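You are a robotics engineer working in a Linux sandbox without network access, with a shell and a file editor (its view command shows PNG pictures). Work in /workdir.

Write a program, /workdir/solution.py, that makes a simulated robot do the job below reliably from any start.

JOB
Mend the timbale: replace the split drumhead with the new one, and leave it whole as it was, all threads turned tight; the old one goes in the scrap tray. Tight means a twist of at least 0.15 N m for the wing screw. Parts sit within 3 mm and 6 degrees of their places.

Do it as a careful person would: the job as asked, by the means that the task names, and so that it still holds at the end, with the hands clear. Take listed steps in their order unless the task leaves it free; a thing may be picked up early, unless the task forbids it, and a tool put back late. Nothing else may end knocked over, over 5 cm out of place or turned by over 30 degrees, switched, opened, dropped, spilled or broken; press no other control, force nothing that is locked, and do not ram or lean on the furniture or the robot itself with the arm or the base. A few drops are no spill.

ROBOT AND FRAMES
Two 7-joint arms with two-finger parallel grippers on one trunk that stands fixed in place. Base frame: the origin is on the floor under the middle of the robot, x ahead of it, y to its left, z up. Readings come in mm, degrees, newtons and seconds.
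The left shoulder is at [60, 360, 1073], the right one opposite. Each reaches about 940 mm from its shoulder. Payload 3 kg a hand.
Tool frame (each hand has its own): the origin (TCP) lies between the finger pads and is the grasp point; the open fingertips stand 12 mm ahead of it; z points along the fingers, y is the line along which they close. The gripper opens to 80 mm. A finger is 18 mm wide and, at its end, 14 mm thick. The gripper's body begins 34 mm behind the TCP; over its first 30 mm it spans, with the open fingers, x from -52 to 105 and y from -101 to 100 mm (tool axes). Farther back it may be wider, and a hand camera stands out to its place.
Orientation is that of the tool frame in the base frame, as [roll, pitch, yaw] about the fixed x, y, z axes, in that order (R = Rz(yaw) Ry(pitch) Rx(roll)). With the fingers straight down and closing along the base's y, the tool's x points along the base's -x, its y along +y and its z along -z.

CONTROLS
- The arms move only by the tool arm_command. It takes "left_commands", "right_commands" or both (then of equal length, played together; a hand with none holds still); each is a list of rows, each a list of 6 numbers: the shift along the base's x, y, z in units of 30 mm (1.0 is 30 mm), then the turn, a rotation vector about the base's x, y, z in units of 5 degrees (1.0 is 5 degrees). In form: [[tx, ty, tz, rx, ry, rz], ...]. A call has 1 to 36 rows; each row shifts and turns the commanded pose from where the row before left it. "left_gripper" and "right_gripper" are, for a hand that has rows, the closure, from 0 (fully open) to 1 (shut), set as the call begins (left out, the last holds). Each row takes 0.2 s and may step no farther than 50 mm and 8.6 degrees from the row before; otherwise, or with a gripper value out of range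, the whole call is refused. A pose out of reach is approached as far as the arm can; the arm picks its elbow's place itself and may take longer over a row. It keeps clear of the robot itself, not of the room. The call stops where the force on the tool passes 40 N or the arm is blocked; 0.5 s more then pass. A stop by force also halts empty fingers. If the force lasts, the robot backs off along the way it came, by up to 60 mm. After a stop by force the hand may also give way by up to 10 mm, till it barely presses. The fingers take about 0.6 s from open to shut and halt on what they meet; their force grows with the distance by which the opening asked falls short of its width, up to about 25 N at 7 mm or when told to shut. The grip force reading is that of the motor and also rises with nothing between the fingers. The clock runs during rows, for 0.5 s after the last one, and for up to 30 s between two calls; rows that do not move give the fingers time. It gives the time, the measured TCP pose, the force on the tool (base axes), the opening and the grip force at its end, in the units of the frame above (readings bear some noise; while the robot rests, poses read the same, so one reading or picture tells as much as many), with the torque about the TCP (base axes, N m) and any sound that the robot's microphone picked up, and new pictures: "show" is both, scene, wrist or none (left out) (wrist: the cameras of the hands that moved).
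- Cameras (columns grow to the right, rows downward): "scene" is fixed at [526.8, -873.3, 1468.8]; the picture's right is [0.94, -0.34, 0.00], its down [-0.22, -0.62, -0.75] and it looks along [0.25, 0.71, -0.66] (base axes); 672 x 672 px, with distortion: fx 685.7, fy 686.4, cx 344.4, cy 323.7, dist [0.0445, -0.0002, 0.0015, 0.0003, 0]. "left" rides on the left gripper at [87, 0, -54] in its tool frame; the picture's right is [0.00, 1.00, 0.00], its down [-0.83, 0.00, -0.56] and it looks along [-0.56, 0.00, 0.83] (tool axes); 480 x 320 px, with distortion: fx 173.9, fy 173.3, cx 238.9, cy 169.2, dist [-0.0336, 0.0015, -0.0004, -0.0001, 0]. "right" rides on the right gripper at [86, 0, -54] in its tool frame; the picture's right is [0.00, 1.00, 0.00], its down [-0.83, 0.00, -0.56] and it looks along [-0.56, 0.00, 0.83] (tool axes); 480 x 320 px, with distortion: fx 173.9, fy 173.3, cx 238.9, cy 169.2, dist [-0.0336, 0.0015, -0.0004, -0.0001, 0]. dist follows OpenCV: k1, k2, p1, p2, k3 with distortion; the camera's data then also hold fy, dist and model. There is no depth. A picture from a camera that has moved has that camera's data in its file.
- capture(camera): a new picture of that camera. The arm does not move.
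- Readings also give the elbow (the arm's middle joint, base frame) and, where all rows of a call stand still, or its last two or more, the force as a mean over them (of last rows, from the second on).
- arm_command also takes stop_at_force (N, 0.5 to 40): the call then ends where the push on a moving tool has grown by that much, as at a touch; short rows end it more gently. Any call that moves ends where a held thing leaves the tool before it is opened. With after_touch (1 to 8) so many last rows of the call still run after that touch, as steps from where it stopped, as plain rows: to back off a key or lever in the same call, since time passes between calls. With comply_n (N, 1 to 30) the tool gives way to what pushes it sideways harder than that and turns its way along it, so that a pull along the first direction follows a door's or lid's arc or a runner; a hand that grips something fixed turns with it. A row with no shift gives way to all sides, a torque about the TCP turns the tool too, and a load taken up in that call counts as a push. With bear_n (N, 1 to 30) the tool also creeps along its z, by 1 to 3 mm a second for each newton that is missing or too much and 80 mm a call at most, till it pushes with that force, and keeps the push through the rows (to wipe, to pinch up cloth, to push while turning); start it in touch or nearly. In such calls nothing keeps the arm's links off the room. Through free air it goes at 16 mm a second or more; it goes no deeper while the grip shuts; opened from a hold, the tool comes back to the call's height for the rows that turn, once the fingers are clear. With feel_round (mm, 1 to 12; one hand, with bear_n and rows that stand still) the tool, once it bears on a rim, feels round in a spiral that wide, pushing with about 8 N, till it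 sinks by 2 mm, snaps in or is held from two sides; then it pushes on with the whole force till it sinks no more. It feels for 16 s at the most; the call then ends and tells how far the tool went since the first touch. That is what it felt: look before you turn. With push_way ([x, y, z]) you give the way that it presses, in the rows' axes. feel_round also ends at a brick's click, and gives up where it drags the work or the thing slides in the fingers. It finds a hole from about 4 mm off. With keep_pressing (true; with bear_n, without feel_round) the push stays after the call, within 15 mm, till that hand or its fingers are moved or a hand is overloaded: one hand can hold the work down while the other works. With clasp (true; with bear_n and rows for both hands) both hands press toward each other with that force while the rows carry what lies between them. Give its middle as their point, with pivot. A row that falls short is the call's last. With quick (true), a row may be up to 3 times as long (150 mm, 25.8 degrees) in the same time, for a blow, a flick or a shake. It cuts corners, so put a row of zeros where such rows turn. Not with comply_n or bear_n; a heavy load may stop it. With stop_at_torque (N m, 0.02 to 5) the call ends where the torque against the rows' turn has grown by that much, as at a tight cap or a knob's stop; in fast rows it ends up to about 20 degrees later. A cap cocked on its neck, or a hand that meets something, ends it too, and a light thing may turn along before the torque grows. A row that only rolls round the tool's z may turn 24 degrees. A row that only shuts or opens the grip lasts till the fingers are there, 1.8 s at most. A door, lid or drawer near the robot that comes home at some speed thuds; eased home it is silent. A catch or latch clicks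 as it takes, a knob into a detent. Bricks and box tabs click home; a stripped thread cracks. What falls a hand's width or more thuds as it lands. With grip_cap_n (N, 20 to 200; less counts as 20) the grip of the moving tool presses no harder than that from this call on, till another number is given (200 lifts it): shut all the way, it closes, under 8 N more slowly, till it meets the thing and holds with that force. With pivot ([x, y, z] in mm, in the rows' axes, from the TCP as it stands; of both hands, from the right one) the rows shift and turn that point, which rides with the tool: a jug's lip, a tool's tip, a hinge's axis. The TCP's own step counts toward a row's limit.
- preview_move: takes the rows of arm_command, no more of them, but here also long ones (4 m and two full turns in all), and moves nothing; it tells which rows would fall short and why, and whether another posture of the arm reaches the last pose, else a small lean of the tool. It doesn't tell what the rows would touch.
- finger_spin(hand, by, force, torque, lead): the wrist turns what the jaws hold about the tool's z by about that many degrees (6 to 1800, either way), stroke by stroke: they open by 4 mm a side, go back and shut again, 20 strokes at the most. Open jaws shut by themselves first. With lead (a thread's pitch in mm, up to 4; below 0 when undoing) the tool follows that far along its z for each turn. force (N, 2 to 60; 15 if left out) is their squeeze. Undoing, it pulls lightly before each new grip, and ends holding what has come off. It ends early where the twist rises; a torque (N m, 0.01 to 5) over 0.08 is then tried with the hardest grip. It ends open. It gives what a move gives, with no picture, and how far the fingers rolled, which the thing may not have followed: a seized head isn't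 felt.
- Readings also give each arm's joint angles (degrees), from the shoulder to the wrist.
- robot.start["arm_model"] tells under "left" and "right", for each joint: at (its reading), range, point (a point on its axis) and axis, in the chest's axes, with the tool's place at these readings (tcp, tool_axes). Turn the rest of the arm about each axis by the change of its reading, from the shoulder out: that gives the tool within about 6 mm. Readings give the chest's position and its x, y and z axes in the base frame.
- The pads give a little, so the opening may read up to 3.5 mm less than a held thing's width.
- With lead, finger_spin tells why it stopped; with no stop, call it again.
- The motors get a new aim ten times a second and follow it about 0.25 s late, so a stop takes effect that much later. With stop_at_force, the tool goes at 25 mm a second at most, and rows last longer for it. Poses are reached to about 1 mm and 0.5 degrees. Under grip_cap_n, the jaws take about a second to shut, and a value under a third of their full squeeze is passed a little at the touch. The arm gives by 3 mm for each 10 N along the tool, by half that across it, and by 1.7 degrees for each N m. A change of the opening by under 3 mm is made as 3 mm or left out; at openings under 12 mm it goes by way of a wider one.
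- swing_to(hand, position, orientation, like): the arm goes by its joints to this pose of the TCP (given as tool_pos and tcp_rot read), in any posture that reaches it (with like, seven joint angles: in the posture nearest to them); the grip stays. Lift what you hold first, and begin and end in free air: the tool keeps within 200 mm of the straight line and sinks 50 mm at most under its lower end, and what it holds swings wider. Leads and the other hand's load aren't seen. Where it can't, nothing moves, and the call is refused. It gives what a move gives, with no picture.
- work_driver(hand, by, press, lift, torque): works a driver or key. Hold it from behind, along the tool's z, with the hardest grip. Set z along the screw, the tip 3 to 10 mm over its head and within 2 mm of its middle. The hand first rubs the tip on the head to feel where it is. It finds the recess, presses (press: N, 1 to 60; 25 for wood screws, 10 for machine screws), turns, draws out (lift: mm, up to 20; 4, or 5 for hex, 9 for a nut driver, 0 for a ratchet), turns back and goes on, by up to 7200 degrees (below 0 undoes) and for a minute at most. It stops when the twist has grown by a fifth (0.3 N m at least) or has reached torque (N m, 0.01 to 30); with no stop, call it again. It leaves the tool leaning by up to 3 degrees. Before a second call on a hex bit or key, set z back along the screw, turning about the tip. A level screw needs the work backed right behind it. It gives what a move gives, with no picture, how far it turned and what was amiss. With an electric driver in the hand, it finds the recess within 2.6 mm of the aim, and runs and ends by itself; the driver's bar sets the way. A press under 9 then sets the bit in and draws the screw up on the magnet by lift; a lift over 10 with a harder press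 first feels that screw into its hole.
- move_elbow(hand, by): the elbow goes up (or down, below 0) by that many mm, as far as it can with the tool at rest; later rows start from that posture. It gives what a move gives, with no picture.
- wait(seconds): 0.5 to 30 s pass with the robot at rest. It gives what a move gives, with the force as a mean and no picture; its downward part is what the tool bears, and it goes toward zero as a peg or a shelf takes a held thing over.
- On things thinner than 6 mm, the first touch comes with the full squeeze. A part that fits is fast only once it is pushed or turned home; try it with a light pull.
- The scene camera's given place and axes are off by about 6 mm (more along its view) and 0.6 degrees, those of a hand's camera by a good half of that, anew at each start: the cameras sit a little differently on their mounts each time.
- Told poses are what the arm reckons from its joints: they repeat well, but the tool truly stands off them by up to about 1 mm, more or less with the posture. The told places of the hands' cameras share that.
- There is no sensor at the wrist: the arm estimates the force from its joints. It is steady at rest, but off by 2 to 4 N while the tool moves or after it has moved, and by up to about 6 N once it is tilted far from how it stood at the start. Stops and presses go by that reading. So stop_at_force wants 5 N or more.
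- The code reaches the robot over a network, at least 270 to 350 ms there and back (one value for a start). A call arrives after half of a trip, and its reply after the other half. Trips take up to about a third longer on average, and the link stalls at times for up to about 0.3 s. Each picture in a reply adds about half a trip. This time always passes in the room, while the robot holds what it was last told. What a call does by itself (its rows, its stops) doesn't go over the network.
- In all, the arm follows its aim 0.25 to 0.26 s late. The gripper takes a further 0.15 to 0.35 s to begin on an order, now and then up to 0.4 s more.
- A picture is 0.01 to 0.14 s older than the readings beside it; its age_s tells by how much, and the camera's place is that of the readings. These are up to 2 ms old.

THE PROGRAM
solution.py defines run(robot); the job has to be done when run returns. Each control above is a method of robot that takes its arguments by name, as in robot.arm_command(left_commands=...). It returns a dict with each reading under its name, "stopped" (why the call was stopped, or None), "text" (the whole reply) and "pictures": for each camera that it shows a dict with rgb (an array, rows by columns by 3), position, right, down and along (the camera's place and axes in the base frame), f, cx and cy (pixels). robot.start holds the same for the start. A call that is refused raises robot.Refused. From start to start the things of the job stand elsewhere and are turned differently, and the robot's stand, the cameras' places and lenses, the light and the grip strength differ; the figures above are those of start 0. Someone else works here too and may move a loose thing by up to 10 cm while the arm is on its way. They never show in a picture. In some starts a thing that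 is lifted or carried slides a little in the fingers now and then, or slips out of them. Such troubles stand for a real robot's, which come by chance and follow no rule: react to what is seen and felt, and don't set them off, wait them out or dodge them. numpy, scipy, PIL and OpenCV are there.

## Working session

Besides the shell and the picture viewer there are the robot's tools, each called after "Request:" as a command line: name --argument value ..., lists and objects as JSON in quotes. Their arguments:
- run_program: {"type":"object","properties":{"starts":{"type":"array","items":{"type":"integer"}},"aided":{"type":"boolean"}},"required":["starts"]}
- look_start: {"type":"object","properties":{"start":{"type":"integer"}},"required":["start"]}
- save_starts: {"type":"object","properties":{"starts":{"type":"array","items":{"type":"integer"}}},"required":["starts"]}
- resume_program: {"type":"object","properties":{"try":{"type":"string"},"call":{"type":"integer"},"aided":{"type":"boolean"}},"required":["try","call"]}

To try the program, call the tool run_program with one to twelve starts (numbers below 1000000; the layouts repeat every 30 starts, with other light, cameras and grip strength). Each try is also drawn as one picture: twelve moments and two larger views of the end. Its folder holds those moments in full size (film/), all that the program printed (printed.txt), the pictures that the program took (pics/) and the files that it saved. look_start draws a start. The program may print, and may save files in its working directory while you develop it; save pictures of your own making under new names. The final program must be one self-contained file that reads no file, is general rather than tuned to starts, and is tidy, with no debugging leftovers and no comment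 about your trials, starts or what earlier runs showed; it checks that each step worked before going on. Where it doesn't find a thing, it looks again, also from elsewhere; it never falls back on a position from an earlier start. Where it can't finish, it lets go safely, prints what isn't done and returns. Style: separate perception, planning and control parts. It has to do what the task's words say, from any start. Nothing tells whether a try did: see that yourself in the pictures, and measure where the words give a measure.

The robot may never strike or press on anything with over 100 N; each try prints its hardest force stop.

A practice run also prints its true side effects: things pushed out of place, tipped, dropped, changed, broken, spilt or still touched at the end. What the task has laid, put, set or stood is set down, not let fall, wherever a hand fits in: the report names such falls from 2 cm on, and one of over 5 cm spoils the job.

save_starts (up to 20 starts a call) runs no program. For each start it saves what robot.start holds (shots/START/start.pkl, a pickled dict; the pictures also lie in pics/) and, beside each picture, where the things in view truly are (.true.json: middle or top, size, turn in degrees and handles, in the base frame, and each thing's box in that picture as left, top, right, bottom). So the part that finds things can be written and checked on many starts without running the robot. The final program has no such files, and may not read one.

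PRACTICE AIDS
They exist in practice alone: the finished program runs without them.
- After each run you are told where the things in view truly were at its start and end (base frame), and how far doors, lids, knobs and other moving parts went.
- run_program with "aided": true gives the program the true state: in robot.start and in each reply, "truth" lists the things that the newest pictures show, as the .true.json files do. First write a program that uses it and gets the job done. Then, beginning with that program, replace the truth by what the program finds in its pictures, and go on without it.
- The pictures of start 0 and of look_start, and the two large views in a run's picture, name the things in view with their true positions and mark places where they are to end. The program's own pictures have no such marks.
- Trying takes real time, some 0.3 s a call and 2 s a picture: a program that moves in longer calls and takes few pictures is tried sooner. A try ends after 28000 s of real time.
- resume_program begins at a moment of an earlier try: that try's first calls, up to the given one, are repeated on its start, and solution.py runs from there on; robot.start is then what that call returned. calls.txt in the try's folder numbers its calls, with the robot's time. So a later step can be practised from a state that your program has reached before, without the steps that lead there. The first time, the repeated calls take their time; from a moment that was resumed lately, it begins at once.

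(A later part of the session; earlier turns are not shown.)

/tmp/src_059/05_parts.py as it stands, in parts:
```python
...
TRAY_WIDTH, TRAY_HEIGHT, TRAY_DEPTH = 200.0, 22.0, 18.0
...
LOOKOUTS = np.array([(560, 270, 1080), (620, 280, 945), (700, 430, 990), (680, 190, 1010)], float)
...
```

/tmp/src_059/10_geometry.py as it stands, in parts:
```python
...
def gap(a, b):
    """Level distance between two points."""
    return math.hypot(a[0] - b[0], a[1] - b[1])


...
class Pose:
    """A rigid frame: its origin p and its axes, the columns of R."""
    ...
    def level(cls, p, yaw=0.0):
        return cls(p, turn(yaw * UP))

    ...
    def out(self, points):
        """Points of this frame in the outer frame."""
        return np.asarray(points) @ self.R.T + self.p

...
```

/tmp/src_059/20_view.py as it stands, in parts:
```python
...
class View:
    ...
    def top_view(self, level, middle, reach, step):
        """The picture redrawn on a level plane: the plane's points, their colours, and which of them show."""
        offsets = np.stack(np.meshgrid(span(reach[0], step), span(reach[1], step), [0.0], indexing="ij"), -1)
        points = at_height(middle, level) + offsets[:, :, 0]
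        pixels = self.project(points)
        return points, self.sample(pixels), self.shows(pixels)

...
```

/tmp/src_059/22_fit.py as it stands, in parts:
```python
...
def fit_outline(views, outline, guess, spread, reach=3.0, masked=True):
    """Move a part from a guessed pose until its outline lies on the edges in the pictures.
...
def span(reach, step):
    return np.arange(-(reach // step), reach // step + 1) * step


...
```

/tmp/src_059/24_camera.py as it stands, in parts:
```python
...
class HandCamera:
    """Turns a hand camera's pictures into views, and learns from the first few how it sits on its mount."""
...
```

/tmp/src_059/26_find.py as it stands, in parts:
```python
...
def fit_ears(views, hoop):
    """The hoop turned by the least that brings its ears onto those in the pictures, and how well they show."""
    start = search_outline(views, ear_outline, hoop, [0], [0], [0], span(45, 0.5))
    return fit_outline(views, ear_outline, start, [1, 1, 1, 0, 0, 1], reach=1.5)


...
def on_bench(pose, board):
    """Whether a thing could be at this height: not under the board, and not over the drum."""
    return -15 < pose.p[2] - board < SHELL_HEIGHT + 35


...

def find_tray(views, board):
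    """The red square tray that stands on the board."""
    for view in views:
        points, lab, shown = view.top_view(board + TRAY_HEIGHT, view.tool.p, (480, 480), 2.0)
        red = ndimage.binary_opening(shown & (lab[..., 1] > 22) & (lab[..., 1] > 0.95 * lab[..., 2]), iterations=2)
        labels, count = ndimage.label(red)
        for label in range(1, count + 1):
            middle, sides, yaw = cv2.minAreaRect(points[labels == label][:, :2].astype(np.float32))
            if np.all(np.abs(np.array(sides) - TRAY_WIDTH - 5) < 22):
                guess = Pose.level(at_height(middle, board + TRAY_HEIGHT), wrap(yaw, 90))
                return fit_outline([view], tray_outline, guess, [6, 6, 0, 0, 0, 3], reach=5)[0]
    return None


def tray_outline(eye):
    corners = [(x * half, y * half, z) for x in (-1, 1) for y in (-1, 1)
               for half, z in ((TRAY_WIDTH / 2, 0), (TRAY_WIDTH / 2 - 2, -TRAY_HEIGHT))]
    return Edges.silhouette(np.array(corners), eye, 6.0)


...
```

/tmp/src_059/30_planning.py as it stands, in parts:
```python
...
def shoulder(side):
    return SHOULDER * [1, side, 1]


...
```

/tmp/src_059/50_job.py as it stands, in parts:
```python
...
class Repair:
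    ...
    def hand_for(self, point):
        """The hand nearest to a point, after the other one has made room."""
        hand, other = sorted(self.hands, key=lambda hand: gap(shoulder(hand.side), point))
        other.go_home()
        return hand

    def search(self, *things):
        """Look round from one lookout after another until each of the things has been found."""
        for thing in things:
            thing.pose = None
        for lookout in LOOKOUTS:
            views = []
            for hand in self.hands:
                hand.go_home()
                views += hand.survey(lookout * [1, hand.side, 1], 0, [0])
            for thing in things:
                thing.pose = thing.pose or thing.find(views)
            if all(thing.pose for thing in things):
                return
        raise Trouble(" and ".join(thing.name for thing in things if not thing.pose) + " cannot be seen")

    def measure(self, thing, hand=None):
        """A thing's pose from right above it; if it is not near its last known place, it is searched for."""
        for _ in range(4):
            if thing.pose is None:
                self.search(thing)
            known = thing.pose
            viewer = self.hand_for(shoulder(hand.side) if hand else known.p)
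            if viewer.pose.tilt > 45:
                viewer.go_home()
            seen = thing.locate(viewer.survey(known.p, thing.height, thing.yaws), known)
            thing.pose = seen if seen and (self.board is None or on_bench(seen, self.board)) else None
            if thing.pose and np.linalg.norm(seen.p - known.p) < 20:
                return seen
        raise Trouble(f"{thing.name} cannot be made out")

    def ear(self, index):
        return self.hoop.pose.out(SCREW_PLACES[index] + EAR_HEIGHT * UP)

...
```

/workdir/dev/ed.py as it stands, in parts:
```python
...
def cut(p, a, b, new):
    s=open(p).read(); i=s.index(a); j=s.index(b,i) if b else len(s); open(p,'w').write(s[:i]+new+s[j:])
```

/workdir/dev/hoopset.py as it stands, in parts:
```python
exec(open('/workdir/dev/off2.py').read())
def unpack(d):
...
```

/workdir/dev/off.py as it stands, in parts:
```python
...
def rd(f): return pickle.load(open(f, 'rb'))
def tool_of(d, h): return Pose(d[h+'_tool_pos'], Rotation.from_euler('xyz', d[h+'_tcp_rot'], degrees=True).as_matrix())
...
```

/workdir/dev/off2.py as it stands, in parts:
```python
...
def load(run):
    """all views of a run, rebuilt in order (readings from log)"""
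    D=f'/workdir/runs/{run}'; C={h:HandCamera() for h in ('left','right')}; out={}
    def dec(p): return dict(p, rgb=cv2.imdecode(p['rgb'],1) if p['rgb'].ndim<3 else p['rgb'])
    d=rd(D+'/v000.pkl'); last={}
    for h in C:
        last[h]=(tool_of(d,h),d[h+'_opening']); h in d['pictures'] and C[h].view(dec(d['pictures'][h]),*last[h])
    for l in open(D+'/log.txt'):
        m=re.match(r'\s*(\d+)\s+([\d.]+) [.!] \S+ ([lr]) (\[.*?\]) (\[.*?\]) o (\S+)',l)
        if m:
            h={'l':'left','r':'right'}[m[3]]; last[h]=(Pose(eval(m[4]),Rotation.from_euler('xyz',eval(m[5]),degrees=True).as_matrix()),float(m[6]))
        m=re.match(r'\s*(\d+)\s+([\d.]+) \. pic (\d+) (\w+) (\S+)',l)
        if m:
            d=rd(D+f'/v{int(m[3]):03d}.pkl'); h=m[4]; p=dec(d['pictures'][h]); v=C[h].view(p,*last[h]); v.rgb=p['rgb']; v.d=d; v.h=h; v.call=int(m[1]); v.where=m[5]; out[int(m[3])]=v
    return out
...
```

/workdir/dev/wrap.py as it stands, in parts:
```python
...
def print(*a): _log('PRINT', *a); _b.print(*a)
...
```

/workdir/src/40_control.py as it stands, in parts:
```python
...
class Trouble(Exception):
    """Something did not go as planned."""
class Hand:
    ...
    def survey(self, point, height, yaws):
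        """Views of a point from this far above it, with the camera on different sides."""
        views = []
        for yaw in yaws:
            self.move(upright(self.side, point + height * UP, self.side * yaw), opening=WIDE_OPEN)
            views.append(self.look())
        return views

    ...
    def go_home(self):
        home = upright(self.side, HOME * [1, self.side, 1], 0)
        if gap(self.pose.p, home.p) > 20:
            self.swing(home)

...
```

View /tmp/a.png

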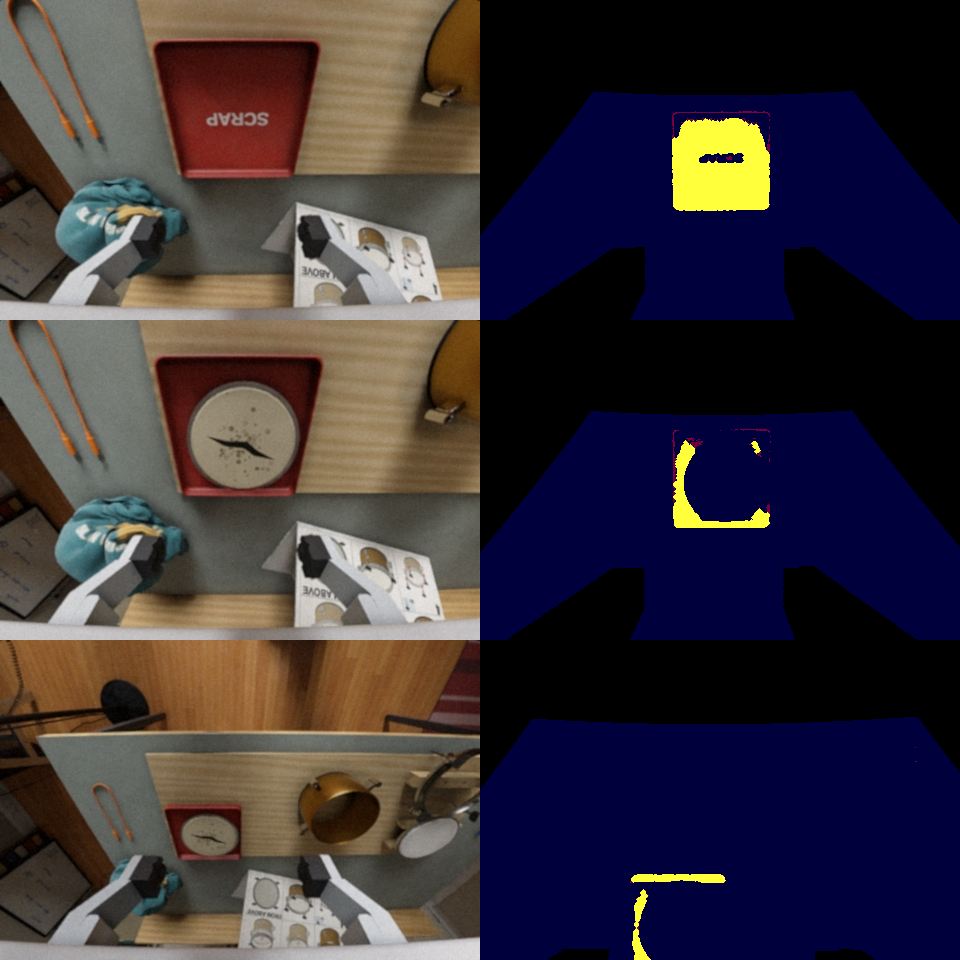

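```bash
cd /workdir; python3 - <<'E'
exec(open('/workdir/dev/ed.py').read())
cut('src/26_find.py','def find_tray(views, board):','def tray_outline(','''def find_tray(views, board):
    """The tray, as a square red rim that ends sharply; a head may lie in it or across it."""
    step, rated = 3.0, []
    offsets = span(170, step)[:, None] + 1j * span(170, step)
    for view in views:
        points, lab, shown = view.top_view(board + TRAY_HEIGHT, view.tool.p, (480, 480), step)
        red = shown & (lab[..., 1] > 5 + 0.25 * lab[..., 0]) & (lab[..., 1] > 0.95 * lab[..., 2])
        for yaw in range(-45, 45, 3):
            turned = offsets * np.exp(-1j * math.radians(yaw))
            beyond = np.maximum(np.abs(turned.real), np.abs(turned.imag)) - TRAY_WIDTH / 2
            rim, outside = np.abs(beyond + 7) < 7, np.abs(beyond - 10) < 7
            votes = signal.fftconvolve(red, rim / rim.sum() - outside / outside.sum(), "same")
            rated.append((votes.max(), view, Pose.level(points.reshape(-1, 3)[votes.argmax()], yaw)))
    votes, view, guess = max(rated, key=lambda entry: entry[0])
    return fit_outline([view], tray_outline, guess, [6, 6, 0, 0, 0, 3], reach=5)[0] if votes > 0.4 else None


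''')
cut('src/50_job.py','    def search(self, *things):','    def ear(self','''    def search(self, *things):
        """Look round from one lookout after another until each of the things has been found."""
        for lookout in LOOKOUTS:
            views = []
            for hand in self.hands:
                hand.go_home()
                views += hand.survey(lookout * [1, hand.side, 1], 0, [0])
            found = {thing: thing.find(views) for thing in things}
            for thing, pose in found.items():
                thing.pose = pose or thing.pose
            things = [thing for thing in things if not found[thing]]
            if not things:
                return
        raise Trouble(" and ".join(thing.name for thing in things) + " cannot be seen")

    def measure(self, thing, hand=None):
        """A thing's pose from right above it; if it is not near its last known place, it is searched for."""
        for _ in range(4):
            known = thing.pose
            viewer = self.hand_for(shoulder(hand.side) if hand else known.p)
            if viewer.pose.tilt > 45:
                viewer.go_home()
            seen = thing.locate(viewer.survey(known.p, thing.height, thing.yaws), known)
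            if seen and (self.board is None or on_bench(seen, self.board)):
                thing.pose = seen
                if np.linalg.norm(seen.p - known.p) < 20:
                    return seen
            else:
                self.search(thing)
        raise Trouble(f"{thing.name} cannot be made out")

''')
E
cat > /tmp/t4.py <<'E'
exec(open('/workdir/dev/off2.py').read())
s=open('/workdir/src/26_find.py').read(); s=s[s.index('def find_tray'):s.index('def tray_outline')]
exec(s.replace('def find_tray','def ft').replace('    return fit_outline','    global LAST; LAST=(votes,guess,view)\n    return fit_outline'))
def loadk(run,limit=45):
    D=f'/workdir/runs/{run}'; C={h:HandCamera() for h in ('left','right')}; last={}; out={}; see=[]
    d=rd(D+'/v000.pkl')
    for h in C: C[h].view(dict(d['pictures'][h],rgb=cv2.imdecode(d['pictures'][h]['rgb'],1)),tool_of(d,h),d[h+'_opening'])
    k=0
    for l in open(D+'/log.txt'):
        m=re.match(r'\s*(\d+)\s+([\d.]+) [.!] \S+ ([lr]) (\[.*?\]) (\[.*?\]) o (\S+)',l)
        if m: last[m[3]]=(Pose(eval(m[4]),Rotation.from_euler('xyz',eval(m[5]),degrees=True).as_matrix()),float(m[6]))
        m=re.match(r'\s*(\d+)\s+([\d.]+) \. pic (\d+) (\w+) (\S+)',l)
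        if m:
            k=int(m[3])
            if k>limit: break
            d=rd(D+f'/v{k:03d}.pkl'); p=d['pictures'][m[4]]; p=dict(p,rgb=cv2.imdecode(p['rgb'],1)); v=C[m[4]].view(p,*last[m[4][0]]); v.rgb=p['rgb']; v.h=m[4]; out[k]=v
        m=re.search(r'SEE (\w+)_tray (?:\[(.*?)\] yaw (\S+)|None)',l)
        if m: see.append((m[1],k,np.array(m[2].split(),float) if m[2] else None))
    return out,see
for run in sys.argv[1:]:
    V,see=loadk(run); o=[]; ref=[p for kind,k,p in see if kind=='locate' and p is not None][0]
    for kind,k,p in see:
        r=ft([V[k]] if kind=='locate' else [V[k-1],V[k]],749.)
        o.append(f"{kind[0]}{LAST[0]:.2f}"+(' None' if r is None else f"({r.p[0]-ref[0]:.0f},{r.p[1]-ref[1]:.0f},{r.yaw:.0f})"))
    # views that should not show it
    neg=[]
    for k in (1,3,4,5,24,25,26):
        r=ft([V[k]],749.)
        if gap(LAST[1].p,ref)>40: neg.append(LAST[0])
    print(run[-3:],*o,f'neg {max(neg,default=0):.2f}',flush=True)
E
R=$(cd runs; ls -d 045_start1* 050_start1* 059_start1* 035_start1*); A=$(echo $R | tr ' ' '\n' | awk 'NR%2'); B=$(echo $R | tr ' ' '\n' | awk 'NR%2==0'); (OMP_NUM_THREADS=1 python3 /tmp/t4.py $A > /tmp/o1 2>&1 & OMP_NUM_THREADS=1 python3 /tmp/t4.py $B > /tmp/o2 2>&1; wait); sort /tmp/o1 /tmp/o2
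```

```text
110 f0.91(0,-1,-0) l0.87(0,-0,0) neg 0.47
111 f0.85(-1,-1,-0) l0.87(-0,0,-1) neg 0.52
112 f0.86(0,0,0) l0.88(-0,0,-0) l0.66(-2,2,-0) neg 0.40
113 f0.86(-0,0,0) l0.86(0,-0,0) neg 0.53
114 f0.81(1,2,-0) l0.94(-0,1,0) neg 0.46
115 f0.85(-0,-0,0) l0.93(-0,-0,1) neg 0.39
116 f0.88(1,2,0) l0.86(-0,0,0) l0.90(-0,-1,1) neg 0.41
117 f0.90(2,-0,0) l0.92(0,-1,0) neg 0.39
118 f0.86(-1,-1,-0) l0.90(0,-0,-0) neg 0.40
119 f0.89(-0,2,0) l0.89(-0,0,0) neg 0.43
120 f0.80(-3,0,-0) l0.92(-2,0,0) l0.87(0,2,1) neg 0.43
121 f0.87(-1,0,-0) l0.97(-0,1,-0) l0.93(0,1,0) neg 0.47
122 f0.85(-3,-0,-0) l0.89(0,-1,0) l0.84(0,-2,-0) neg 0.49
123 f0.87(0,1,0) l0.88(0,-0,-0) l0.86(0,1,0) neg 0.40
124 f0.87(-3,-1,-0) l0.88(-2,-3,0) l0.86(-1,2,0) neg 0.43
125 f0.89(-1,-1,0) l0.85(0,-1,0) l0.86(2,2,0) neg 0.41
126 f0.88(-1,-2,-0) l0.87(0,-0,-0) l0.85(1,1,-0) neg 0.42
127 f0.87(0,-0,-0) l0.87(0,-1,-0) l0.85(0,-0,-0) neg 0.45
128 f0.88(0,-0,0) l0.88(0,-0,-0) l0.86(0,-1,-0) neg 0.40
129 f0.87(-0,-1,0) l0.88(0,-0,0) l0.86(-0,-0,0) neg 0.41
130 f0.87(1,0,-0) l0.83(-0,0,-0) l0.90(-0,1,0) neg 0.40
131 f0.87(-1,-0,-0) l0.89(0,-0,0) l0.86(1,2,0) neg 0.41
132 f0.90(1,1,0) l0.87(0,-0,0) l0.88(1,0,0) neg 0.42
133 f0.82(-0,-1,0) l0.90(1,0,-1) l0.90(0,1,0) neg 0.42
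134 f0.81(-2,-0,0) l0.91(-0,-1,-0) l0.88(-1,1,0) neg 0.39
135 f0.89(-0,0,0) l0.87(0,-0,0) l0.83(0,0,0) neg 0.39
136 f0.84(-1,1,-0) l0.91(-0,0,0) l0.89(1,1,0) neg 0.42
137 f0.85(-1,-4,-1) l0.90(0,-1,-1) l0.87(1,1,1) neg 0.39
138 f0.86(-1,-0,0) l0.85(-0,0,0) l0.88(0,1,0) neg 0.39
139 f0.90(-1,-1,-0) l0.89(0,-0,-0) l0.90(1,0,-1) neg 0.40
140 f0.84(0,1,-0) l0.88(0,-0,-0) l0.88(-0,-1,-0) neg 0.42
141 f0.91(-0,1,1) l0.90(-0,0,0) l0.89(0,0,0) neg 0.39
142 f0.92(-0,1,0) l0.88(-0,0,0) l0.87(-0,-0,-0) neg 0.42
143 f0.88(-2,-1,0) l0.93(0,-0,-0) l0.90(1,1,-0) neg 0.45
144 f0.83(-1,-2,-0) l0.87(-0,-2,-0) l0.89(0,-1,-0) neg 0.43
145 f0.87(-2,-3,-0) l0.87(0,-0,0) l0.85(2,1,0) neg 0.39
146 f0.88(-3,-1,0) l0.88(-0,-0,0) l0.87(0,0,0) neg 0.43
147 f0.90(-1,0,0) l0.87(-0,-0,0) l0.84(0,0,-0) neg 0.39
148 f0.90(1,0,0) l0.89(-0,0,0) l0.90(-0,-0,-0) neg 0.40
149 f0.81(-4,1,1) l0.91(0,-0,-0) l0.91(-0,3,-0) f0.79(-4,1,1) f0.66(-2,1,0) f0.84(-4,3,0) f0.84(-3,4,0) neg 0.40
150 f0.78(-2,-1,-0) l0.84(0,-0,1) l0.86(0,1,-0) neg 0.45
151 f0.88(-1,2,-0) l0.90(0,-0,0) l0.87(-0,-0,0) neg 0.45
152 f0.81(-0,-0,-0) l0.87(0,-0,0) l0.87(-0,0,0) neg 0.53
153 f0.86(-0,2,0) l0.83(-0,0,0) l0.86(2,2,0) neg 0.43
```

```bash
cd /workdir; grep -n "votes" src/26_find.py; wc -l src/*; ls runs | tail -20
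```

```text
54:    votes = []
57:        votes.append(signal.fftconvolve(doubled, ring * np.exp(-2j * np.angle(offsets)) / ring.sum(), "same").real)
58:    best, size = np.max(votes, 0), radii[np.argmax(votes, 0)]
206:            votes = signal.fftconvolve(red, rim / rim.sum() - outside / outside.sum(), "same")
207:            rated.append((votes.max(), view, Pose.level(points.reshape(-1, 3)[votes.argmax()], yaw)))
208:    votes, view, guess = max(rated, key=lambda entry: entry[0])
209:    return fit_outline([view], tray_outline, guess, [6, 6, 0, 0, 0, 3], reach=5)[0] if votes > 0.4 else None
   14 src/00_head.py
   47 src/05_parts.py
   92 src/10_geometry.py
   60 src/20_view.py
  144 src/22_fit.py
   47 src/24_camera.py
  240 src/26_find.py
  227 src/30_planning.py
  369 src/40_control.py
  273 src/50_job.py
 1513 total
051_start140
052_start140
053_start140
054_start140
055_start140
056_start140
057_start140
058_start140
059_start142
059_start143
059_start144
059_start145
059_start146
059_start147
059_start148
059_start149
059_start150
059_start151
059_start152
059_start153
```

```bash
cd /workdir; cat src/26_find.py
```

```text
def head_outline(eye):
    corners = np.vstack([circle(HEAD_RADIUS, 0), circle(HEAD_RADIUS, RING_HEIGHT), circle(FILM_RADIUS, FILM_HEIGHT)])
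    return Edges.silhouette(corners, eye, 4.0) + Edges.loop(circle(FILM_RADIUS, FILM_HEIGHT), 6.0)


def hoop_outline(eye):
    corners = np.vstack([circle(radius, z) for radius, z in HOOP_PROFILE])
    return Edges.silhouette(corners, eye, 4.0) + Edges.loop(circle(HOOP_BORE, HOOP_HEIGHT), 6.0)


def outer_arcs(radius, z, share):
    """The outward parts of four small circles round the screws' places."""
    arcs = []
    for place in SCREW_PLACES:
        edges = Edges.loop(circle(radius, z, 24) + place, 1.5)
        arcs.append(edges.where((edges.points - place) @ unit(place) > radius * math.cos(math.pi * share)))
    return sum(arcs[1:], arcs[0])


def ear_outline(_):
    edges = outer_arcs(EAR_RADIUS, EAR_HEIGHT, 0.6)
    for place, side in itertools.product(SCREW_PLACES, (-1, 1)):
        flank = place + side * EAR_WIDTH / 2 * np.cross(UP, unit(place)) + EAR_HEIGHT * UP
        edges += Edges.line(flank - 11 * unit(place), flank - 4 * unit(place), 1.5)
    return edges


def lug_outline(eye):
    """The lugs' tops, as far as a head on the shell would not hide them."""
    edges = outer_arcs(LUG_RADIUS, -LUG_DEPTH, 0.75) + outer_arcs(LUG_MOUTH, -LUG_DEPTH, 1.0)
    passing = edges.points + (eye - edges.points) * (LUG_DEPTH - 2) / (eye[2] + LUG_DEPTH)
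    return edges.where(np.hypot(passing[:, 0], passing[:, 1]) > HEAD_RADIUS + 1)


def rim_outline(_):
    return Edges.loop(circle(SHELL_RADIUS, -0.5), 4.0)


def wing_outline(eye):
    return Edges.silhouette(WING_CORNERS, eye, 1.2, dark=True)


def find_discs(view, level):
    """Rough poses of level round things of a head's size, best first; `level` is any height near theirs."""
    step = 2.5
    points, lab, shown = view.top_view(level, view.tool.p + 80 * view.tool.R[:, 0], (480, 480), step)
    lab = cv2.GaussianBlur(lab * np.float32([1.0, 1.5, 1.5]), (0, 0), 0.8)
    slope = np.gradient(lab, axis=0) + 1j * np.gradient(lab, axis=1)
    doubled = np.sum(slope ** 2, axis=-1) * ndimage.binary_erosion(shown)
    doubled = doubled / (np.abs(doubled) + 9.0)
    offsets = span(130, step)[:, None] + 1j * span(130, step)
    radii = np.arange(60.0, 125.0, step)
    votes = []
    for radius in radii:
        ring = np.exp(-0.5 * ((np.abs(offsets) - radius) / step) ** 2)
        votes.append(signal.fftconvolve(doubled, ring * np.exp(-2j * np.angle(offsets)) / ring.sum(), "same").real)
    best, size = np.max(votes, 0), radii[np.argmax(votes, 0)]
    peaks = np.argwhere((best == ndimage.maximum_filter(best, 21)) & (best > 0.15))
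    peaks = sorted(map(tuple, peaks), key=lambda peak: -best[peak])[:5]
    return [Pose(view.camera.p + (points[peak] - view.camera.p) * 81.0 / size[peak]) for peak in peaks]


def fit_round(views, outline, guess, reach):
    """Fit a round part that lies near a guess or has been slid from there by up to `reach`.

    Returns its pose and the share of its outline that was found.
    """
    starts = [search_outline(views, outline, guess, span(10, 2), span(10, 2), span(12, 3)),
              search_outline(views, outline, guess, span(reach, 3), span(reach, 3))]
    starts = [search_outline(views, outline, start, span(3, 1), span(3, 1), span(3, 1.5)) for start in starts]
    return max((fit_outline(views, outline, start, [4, 4, 4, 4, 4, 0]) for start in [guess, *starts]), key=support_of)


def is_split(views, head):
    """Whether a head's film shows a black tear."""
    film = head.out(np.vstack([circle(radius, FILM_HEIGHT, 4 * radius) for radius in range(4, 50, 3)]))
    return np.median([np.mean(view.darkness(film) > 0.75) for view in views]) > 0.01


def locate_head(views, guess, reach=FARTHEST_MOVE):
    pose, support = fit_round(views, head_outline, guess, reach)
    return pose if support > 0.42 else None


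def fit_ears(views, hoop):
    """The hoop turned by the least that brings its ears onto those in the pictures, and how well they show."""
    start = search_outline(views, ear_outline, hoop, [0], [0], [0], span(45, 0.5))
    return fit_outline(views, ear_outline, start, [1, 1, 1, 0, 0, 1], reach=1.5)


def locate_hoop(views, guess, reach=FARTHEST_MOVE):
    """The hoop's pose; where its outline fits poorly, it is also tried tipped to each side."""
    fits = [fit_round(views, hoop_outline, guess, reach)]
    if support_of(fits[0]) < 0.53:
        tipped = [fits[0][0] @ Pose(np.zeros(3), turn(8 * heading(axis))) for axis in range(0, 360, 90)]
        fits += [fit_round(views, hoop_outline, start, 15) for start in tipped]
    pose, support = max(fits, key=support_of)
    pose, ears = fit_ears(views, pose)
    if support < 0.4 or ears < 0.35:
        return None
    return fit_outline(views, lambda eye: hoop_outline(eye) + ear_outline(eye), pose, [2, 2, 2, 2, 2, 2], 1.5)[0]


def guess_screw(views, ear):
    """Likely poses of a screw that stands in its ear or leans there, with how black their wings show."""
    inside = np.array([(x, y, z) for x in (-12.5, -6, 0, 6, 12.5) for y in (-1.5, 1.5) for z in (-1.5, -9)])
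    outside = np.array([(x, 0, z) for x in (-18, 18) for z in (-2, -9)] + [(x, 0, 4) for x in (-9, 0, 9)])
    leans = np.array([(x, y, 0) for x in span(50, 3) for y in span(50, 3)])
    tilts = np.linalg.norm(leans, axis=1)
    guesses = []
    for lowest, highest, sunk in ((0, 9, 0), (0, 9, THREAD_DEPTH), (9, 50, 0)):
        for spin in range(0, 180, 15):
            axes = turn(leans[(lowest <= tilts) & (tilts < highest)]) @ turn(spin * UP)
            points = ear + np.einsum("kij,nj->kni", axes, np.vstack([inside, outside]) + (WING_TOP - sunk) * UP)
            dark = np.mean([view.darkness(points) for view in views], 0)
            score = dark[:, :len(inside)].mean(1) - 0.3 * dark[:, len(inside):].mean(1)
            guesses.append((score.max(), Pose(ear, axes[np.argmax(score)]) @ Pose(-sunk * UP)))
    return sorted(guesses, key=lambda guess: -guess[0])[:12]


def locate_screw(views, ear):
    """A screw's pose from its black wing; one that leans only a little is given as upright under its wing."""
    fits = []
    for black, guess in guess_screw(views, ear):
        spread = [1.5, 1.5, 3, 4, 4, 10]
        if guess.tilt < 8.9:
            guess, spread = Pose.level(guess.out(WING_MIDDLE * UP) - WING_MIDDLE * UP, guess.yaw), [3, 3, 3, 0, 0, 10]
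        pose, support = fit_outline(views, wing_outline, guess, spread)
        if support > 0.22:
            fits.append((support + 0.3 * black - 0.04 * (pose.tilt > 1), pose))
    return max(fits, key=lambda fit: fit[0])[1] if fits else None


def fit_rim(views, guess, reach):
    start = search_outline(views, rim_outline, guess, span(reach, 3), span(reach, 3))
    start = search_outline(views, rim_outline, start, span(3, 1), span(3, 1))
    return fit_outline(views, rim_outline, start, [3, 3, 0, 0, 0, 0], reach=2)


def fit_lugs(views, guess):
    start = search_outline(views, lug_outline, guess, span(2, 2), span(2, 2), [0], span(45, 1))
    start = search_outline(views, lug_outline, start, span(4, 1), span(4, 1), [0], span(3, 0.5))
    return fit_outline(views, lug_outline, start, [2, 2, 0, 0, 0, 2], reach=1.5)


def locate_shell(views, guess):
    """The standing shell's pose from its rim and its lugs, with or without a head on it."""
    starts = [guess] + [fit_rim(views, guess, reach)[0] for reach in (12, FARTHEST_MOVE)]
    pose, support = max((fit_lugs(views, start) for start in starts), key=support_of)
    return Pose.level(pose.p, wrap(pose.yaw, 90)) if support > 0.35 else None


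def locate_tray(views, guess):
    return find_tray(views, guess.p[2] - TRAY_HEIGHT)


def locate_rack(views, guess):
    return find_rack(views, guess.p[2] - RACK_HEIGHT)


def find_hoop(views, level):
    """The hoop, anywhere in the views: a disc of its size with four ears round it."""
    rated = []
    for view in views:
        for disc, scale in itertools.product(find_discs(view, level), np.arange(0.84, 1.1, 0.04)):
            guess = Pose(view.camera.p + (disc.p - view.camera.p) * scale - 12 * UP)
            guess = search_outline([view], hoop_outline, guess, span(12, 3), span(12, 3))
            pose, support = fit_outline(views, hoop_outline, guess, [4, 4, 4, 0, 0, 0], reach=1.5)
            rated.append((support + fit_ears(views, pose)[1], pose))
    return locate_hoop(views, max(rated, key=lambda entry: entry[0])[1], 3.0) if rated else None


def on_bench(pose, board):
    """Whether a thing could be at this height: not under the board, and not over the drum."""
    return -15 < pose.p[2] - board < SHELL_HEIGHT + 35


def find_head(views, board, split):
    for view in views:
        for disc in find_discs(view, board + 70):
            head = locate_head([view], disc - 8 * UP, 15)
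            if head is not None and on_bench(head, board) and is_split([view], head) == split:
                return head
    return None


def find_shell(views, board):
    level = board + SHELL_HEIGHT
    fits = [fit_rim(views, Pose(at_height(disc.p, level)), 24) for view in views for disc in find_discs(view, level)]
    pose, support = max(fits, key=support_of, default=(None, 0))
    return pose if support > 0.4 else None


def find_tray(views, board):
    """The tray, as a square red rim that ends sharply; a head may lie in it or across it."""
    step, rated = 3.0, []
    offsets = span(170, step)[:, None] + 1j * span(170, step)
    for view in views:
        points, lab, shown = view.top_view(board + TRAY_HEIGHT, view.tool.p, (480, 480), step)
        red = shown & (lab[..., 1] > 5 + 0.25 * lab[..., 0]) & (lab[..., 1] > 0.95 * lab[..., 2])
        for yaw in range(-45, 45, 3):
            turned = offsets * np.exp(-1j * math.radians(yaw))
            beyond = np.maximum(np.abs(turned.real), np.abs(turned.imag)) - TRAY_WIDTH / 2
            rim, outside = np.abs(beyond + 7) < 7, np.abs(beyond - 10) < 7
            votes = signal.fftconvolve(red, rim / rim.sum() - outside / outside.sum(), "same")
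            rated.append((votes.max(), view, Pose.level(points.reshape(-1, 3)[votes.argmax()], yaw)))
    votes, view, guess = max(rated, key=lambda entry: entry[0])
    return fit_outline([view], tray_outline, guess, [6, 6, 0, 0, 0, 3], reach=5)[0] if votes > 0.4 else None


def tray_outline(eye):
    corners = [(x * half, y * half, z) for x in (-1, 1) for y in (-1, 1)
               for half, z in ((TRAY_WIDTH / 2, 0), (TRAY_WIDTH / 2 - 2, -TRAY_HEIGHT))]
    return Edges.silhouette(np.array(corners), eye, 6.0)


def find_rack(views, board):
    """The rack, by its row of four holes; its x points across it, away from the robot."""
    for view in views:
        points, lab, shown = view.top_view(board + RACK_HEIGHT, view.tool.p, (300, 300), 1.0)
        light = lab[..., 0]
        surround = ndimage.grey_closing(light, size=(1, 11))
        surround = np.minimum(surround, ndimage.grey_closing(light, size=(11, 1)))
        hole = cv2.GaussianBlur((surround - light) / (surround + 20) * shown, (0, 0), 1.5)
        peaks = np.argwhere((hole == ndimage.maximum_filter(hole, 9)) & (hole > 0.08))
        spots = np.array([points[tuple(peak)] for peak in sorted(peaks, key=lambda peak: -hole[tuple(peak)])[:150]])
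        rows = []
        for first, last in itertools.combinations(spots, 2):
            if abs(gap(first, last) - np.ptp(RACK_HOLES)) < 5:
                middle, along = (first + last) / 2, unit(last - first)
                inner = middle + np.outer(RACK_HOLES[1:3], along)
                miss = np.linalg.norm(spots[:, None] - inner, axis=-1).min(0).max()
                between = view.sample(view.project(middle + np.outer([-60, -50, -40, -10, 0, 10, 40, 50, 60], along)))
                if miss < 2.5 and between[:, 1:].std(0).max() < 5 and between[:, 2].mean() > 8:
                    rows.append((miss, Pose.level(middle, wrap(bearing(along) + 90, 180))))
        if rows:
            return min(rows, key=lambda row: row[0])[1]
    return None
```

```bash
cd /workdir; sed -i 's/if votes > 0.4 else None/if votes > 0.6 else None/' src/26_find.py; grep -n "votes > " src/26_find.py; cat src/50_job.py
```

```text
209:    return fit_outline([view], tray_outline, guess, [6, 6, 0, 0, 0, 3], reach=5)[0] if votes > 0.6 else None


# ========================================================================================= the job

class Thing:
    """A thing on the bench: how to find it from afar, how to measure it from close by, and its last known pose."""

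    def __init__(self, name, find, locate, height, yaws=ROUND_VIEW):
        self.name, self.find, self.locate, self.height, self.yaws = name, find, locate, height, yaws
        self.pose = None


class Repair:
    """The steps of the job. Each one checks its result, and can be begun again after trouble."""

    def __init__(self, robot):
        self.hands = [Hand(robot, "left"), Hand(robot, "right")]
        self.board, self.rails = None, None
        self.hoop = Thing("the hoop", lambda views: find_hoop(views, BENCH_LEVEL), locate_hoop, 112)
        self.shell = Thing("the shell", lambda views: find_shell(views, self.board), locate_shell, 105)
        self.old_head = Thing("the split head", lambda views: find_head(views, self.board, True), locate_head, 125)
        self.new_head = Thing("the new head", lambda views: find_head(views, self.board, False), locate_head, 125)
        self.tray = Thing("the scrap tray", lambda views: find_tray(views, self.board), locate_tray, 190, [0])
        self.rack = Thing("the rack", lambda views: find_rack(views, self.board), locate_rack, 130, [0])
        self.to_undo, self.hoop_lifted = list(CROSSWISE), False
        self.to_start = list(CROSSWISE)
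        self.misses, self.turned = dict.fromkeys(CROSSWISE, 0), dict.fromkeys(CROSSWISE, 0.0)

    def steps(self):
        return [("find the drum and the parts", self.find_things),
                ("undo the screws", self.undo_screws),
                ("take off the hoop", self.park_hoop),
                ("put the split head in the scrap tray", self.scrap_old_head),
                ("put the new head on the shell", self.seat_new_head),
                ("put the hoop back on", self.refit_hoop),
                ("start the screws in their threads", self.start_screws),
                ("turn the screws tight", self.tighten_screws)]

    # ---- looking

    def hand_for(self, point):
        """The hand nearest to a point, after the other one has made room."""
        hand, other = sorted(self.hands, key=lambda hand: gap(shoulder(hand.side), point))
        other.go_home()
        return hand

    def search(self, *things):
        """Look round from one lookout after another until each of the things has been found."""
        for lookout in LOOKOUTS:
            views = []
            for hand in self.hands:
                hand.go_home()
                views += hand.survey(lookout * [1, hand.side, 1], 0, [0])
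            found = {thing: thing.find(views) for thing in things}
            for thing, pose in found.items():
                thing.pose = pose or thing.pose
            things = [thing for thing in things if not found[thing]]
            if not things:
                return
        raise Trouble(" and ".join(thing.name for thing in things) + " cannot be seen")

    def measure(self, thing, hand=None):
        """A thing's pose from right above it; if it is not near its last known place, it is searched for."""
        for _ in range(4):
            known = thing.pose
            viewer = self.hand_for(shoulder(hand.side) if hand else known.p)
            if viewer.pose.tilt > 45:
                viewer.go_home()
            seen = thing.locate(viewer.survey(known.p, thing.height, thing.yaws), known)
            if seen and (self.board is None or on_bench(seen, self.board)):
                thing.pose = seen
                if np.linalg.norm(seen.p - known.p) < 20:
                    return seen
            else:
                self.search(thing)
        raise Trouble(f"{thing.name} cannot be made out")

    def ear(self, index):
        return self.hoop.pose.out(SCREW_PLACES[index] + EAR_HEIGHT * UP)

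    def look_at_screw(self, index, hand, most_tilt):
        """A screw's pose from close by; if it is not seen as expected, it is looked at again from other sides."""
        screw = None
        for yaws in CLOSE_VIEWS:
            screw = locate_screw(hand.survey(self.ear(index), 74, yaws), self.ear(index))
            if screw and screw.tilt < most_tilt:
                break
            self.measure(self.hoop, hand)
        if screw is None:
            raise Trouble("a wing screw cannot be made out")
        return screw

    @contextlib.contextmanager
    def wing(self, index, direction):
        """The nearer hand round the wing of a screw that should stand in its lug; None if it leans, and so is out."""
        hand = self.hand_for(self.ear(index))
        screw = self.look_at_screw(index, hand, most_tilt=1)
        turner = WingTurner(hand, screw, self.hoop.pose, direction) if screw.tilt < 1 else None
        yield turner
        if turner:
            turner.leave()

    # ---- the steps

    def find_things(self):
        self.search(self.hoop)
        self.board = self.measure(self.hoop).p[2] + HOOP_DEPTH - SHELL_HEIGHT
        self.search(self.new_head, self.tray, self.rack)
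        self.rails = Pose(self.new_head.pose.p, self.rack.pose.R)

    def undo_screws(self):
        while self.to_undo:
            with self.wing(self.to_undo[0], UNDO) as turner:
                if turner and self.hoop_lifted:
                    turner.run_in()
                if turner:
                    turner.undo()
            self.to_undo.pop(0)

    def park_hoop(self):
        """Lifting the hoop shows whether the screws are free; if not, it is put back and they are undone again."""
        self.undo_screws()
        hand = self.hand_for(self.rack.pose.p)
        place = parking_place(self.measure(self.rack, hand))
        hoop = self.measure(self.hoop, hand)
        self.shell.pose = self.shell.pose or shell_under(hoop, self.board)
        self.old_head.pose = self.shell.pose - HEAD_DEPTH * UP
        if not lift_hoop(hand, hoop):
            self.to_undo, self.hoop_lifted = list(CROSSWISE), True
            raise Trouble("a screw still holds the hoop")
        set_hoop_down(hand, place, leeway=6)
        self.hoop.pose = place
        if gap(self.measure(self.hoop, hand).p, place.p) > 20:
            raise Trouble("the hoop is not on the rack")

    def scrap_old_head(self):
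        hand = self.hand_for(self.tray.pose.p)
        for _ in range(4):
            tray, head = self.measure(self.tray, hand), self.measure(self.old_head, hand)
            if lies_in(head, tray):
                return
            if gap(head.p, tray.p) < TRAY_WIDTH / 2:
                self.push(self.old_head, tray.p + 2 * UP)
            elif gap(head.p, self.shell.pose.p) > 8 and lies_askew(head, self.measure(self.shell, hand)):
                self.push(self.old_head, self.shell.pose.p - 14 * UP)
            else:
                pick_head(hand, head, -hand.side * 88, self.board)
                lay_head_in_tray(hand, tray)
                self.old_head.pose = Pose(tray.p - TRAY_DEPTH * UP)
        raise Trouble("the split head does not lie in the tray")

    def seat_new_head(self):
        hand = self.hand_for(self.rack.pose.p)
        for _ in range(4):
            shell, head = self.measure(self.shell, hand), self.measure(self.new_head, hand)
            if sits_on(head, shell, HEAD_DEPTH):
                return
            if lies_askew(head, shell):
                self.push(self.new_head, shell.p - 14 * UP)
            else:
                pick_head(hand, head, course_between_rails(hand.side, head, self.rails, self.board), self.board)
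                seat_head(hand, shell, self.rack.pose.yaw - hand.side * 110)
                self.new_head.pose = shell - HEAD_DEPTH * UP
        raise Trouble("the new head does not sit level on the shell")

    def push(self, head, goal):
        push_head(self.hand_for(head.pose.p + HEAD_RADIUS * heading(bearing(head.pose.p - goal))), head.pose, goal)
        head.pose = Pose(at_height(goal, head.pose.p[2]))

    def refit_hoop(self):
        """A hoop that has tipped over is first parked level again, so that its screws can be stood up."""
        hand = self.hand_for(self.rack.pose.p)
        if self.measure(self.hoop, hand).tilt > 4:
            self.move_hoop(hand, parking_place(self.rack.pose), leeway=6)
        for index in range(len(SCREW_PLACES)):
            self.clear_foot(index, hand)
        seat = self.measure(self.shell, hand) - HOOP_DEPTH * UP
        if not sits_on(self.move_hoop(hand, seat, leeway=4), self.shell.pose, HOOP_DEPTH):
            raise Trouble("the hoop does not sit level on the head")

    def move_hoop(self, hand, place, leeway):
        if not lift_hoop(hand, self.measure(self.hoop, hand)):
            raise Trouble("the hoop does not come up level")
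        set_hoop_down(hand, place, leeway)
        self.hoop.pose = place
        return self.measure(self.hoop, hand)

    def clear_foot(self, index, hand):
        """Stand up a screw of the parked hoop that has fallen over with its foot under the hoop."""
        for _ in range(3):
            screw = locate_screw(hand.survey(self.ear(index), 74, CLOSE_VIEWS[0]), self.ear(index))
            if screw is None or not overhangs_head(screw, self.hoop.pose):
                return
            stand_screw_up(hand, screw, self.hoop.pose, self.ear(index) - WING_TOP * UP)
            self.measure(self.hoop, hand)

    def start_screws(self):
        """A screw that has missed its lug is helped into it, and then waits for its next turn."""
        while self.to_start:
            index = self.to_start[0]
            if self.misses[index] > 12:
                raise Trouble("a screw does not find its lug")
            self.start_screw(index)
            if index in self.to_start:
                self.misses[index] += 1
                self.to_start.append(self.to_start.pop(0))

    def start_screw(self, index):
        hand = self.hand_for(self.ear(index))
        hoop = self.measure(self.hoop, hand)
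        self.shell.pose = shell_under(hoop, self.board)
        mouth = lug_mouth(self.measure(self.shell, hand), self.ear(index), self.misses[index])
        screw = self.look_at_screw(index, hand, most_tilt=60)
        astray = beside_lug(screw, mouth, leeway=0 if self.turns_idly(index) else 3)
        if astray:
            stand_screw_up(hand, astray, hoop, mouth)
            self.turned[index] = 0
            return
        self.to_start.remove(index)
        if not self.turned[index]:
            turner = WingTurner(hand, screw, hoop, DRIVE)
            self.turned[index] = 180 * HALF_TURNS_IN
            turner.spin(HALF_TURNS_IN)
            turner.leave()

    def turns_idly(self, index):
        return self.turned[index] > 1.5 * THREAD_ANGLE

    def tighten_screws(self):
        """Go round crosswise, a turn or so at a time, until every screw is found tight already."""
        for _ in range(16):
            self.start_screws()
            if all([self.tighten_screw(index) for index in CROSSWISE]):
                return
        raise Trouble("not all of the screws get tight")

    def tighten_screw(self, index):
        """Returns whether the screw was tight already; one that proves to be out of its thread is started again."""
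        with self.wing(index, DRIVE) as turner:
            angle = turner.tighten(ROUND_ANGLE) if turner else ROUND_ANGLE
        if angle >= ROUND_ANGLE:
            self.turned[index] += angle
            if not turner or self.turns_idly(index):
                self.to_start.append(index)
        return angle < 35


def insist(robot, hands, step, tries=6):
    """Do a step; after trouble, back out and begin it again."""
    for remaining in reversed(range(tries)):
        try:
            return step()
        except (Trouble, robot.Refused):
            for hand in hands:
                hand.back_out()
            if not remaining:
                raise


def run(robot):
    repair = Repair(robot)
    steps = repair.steps()
    for number, (_, step) in enumerate(steps):
        try:
            insist(robot, repair.hands, step)
        except (Trouble, robot.Refused) as trouble:
            print(f"Stopped because {trouble}. Not done: " + "; ".join(name for name, _ in steps[number:]) + ".")
            break
    else:
        print("The timbale is mended.")
    for hand in repair.hands:
        with contextlib.suppress(Trouble, robot.Refused):
            hand.go_home()
```

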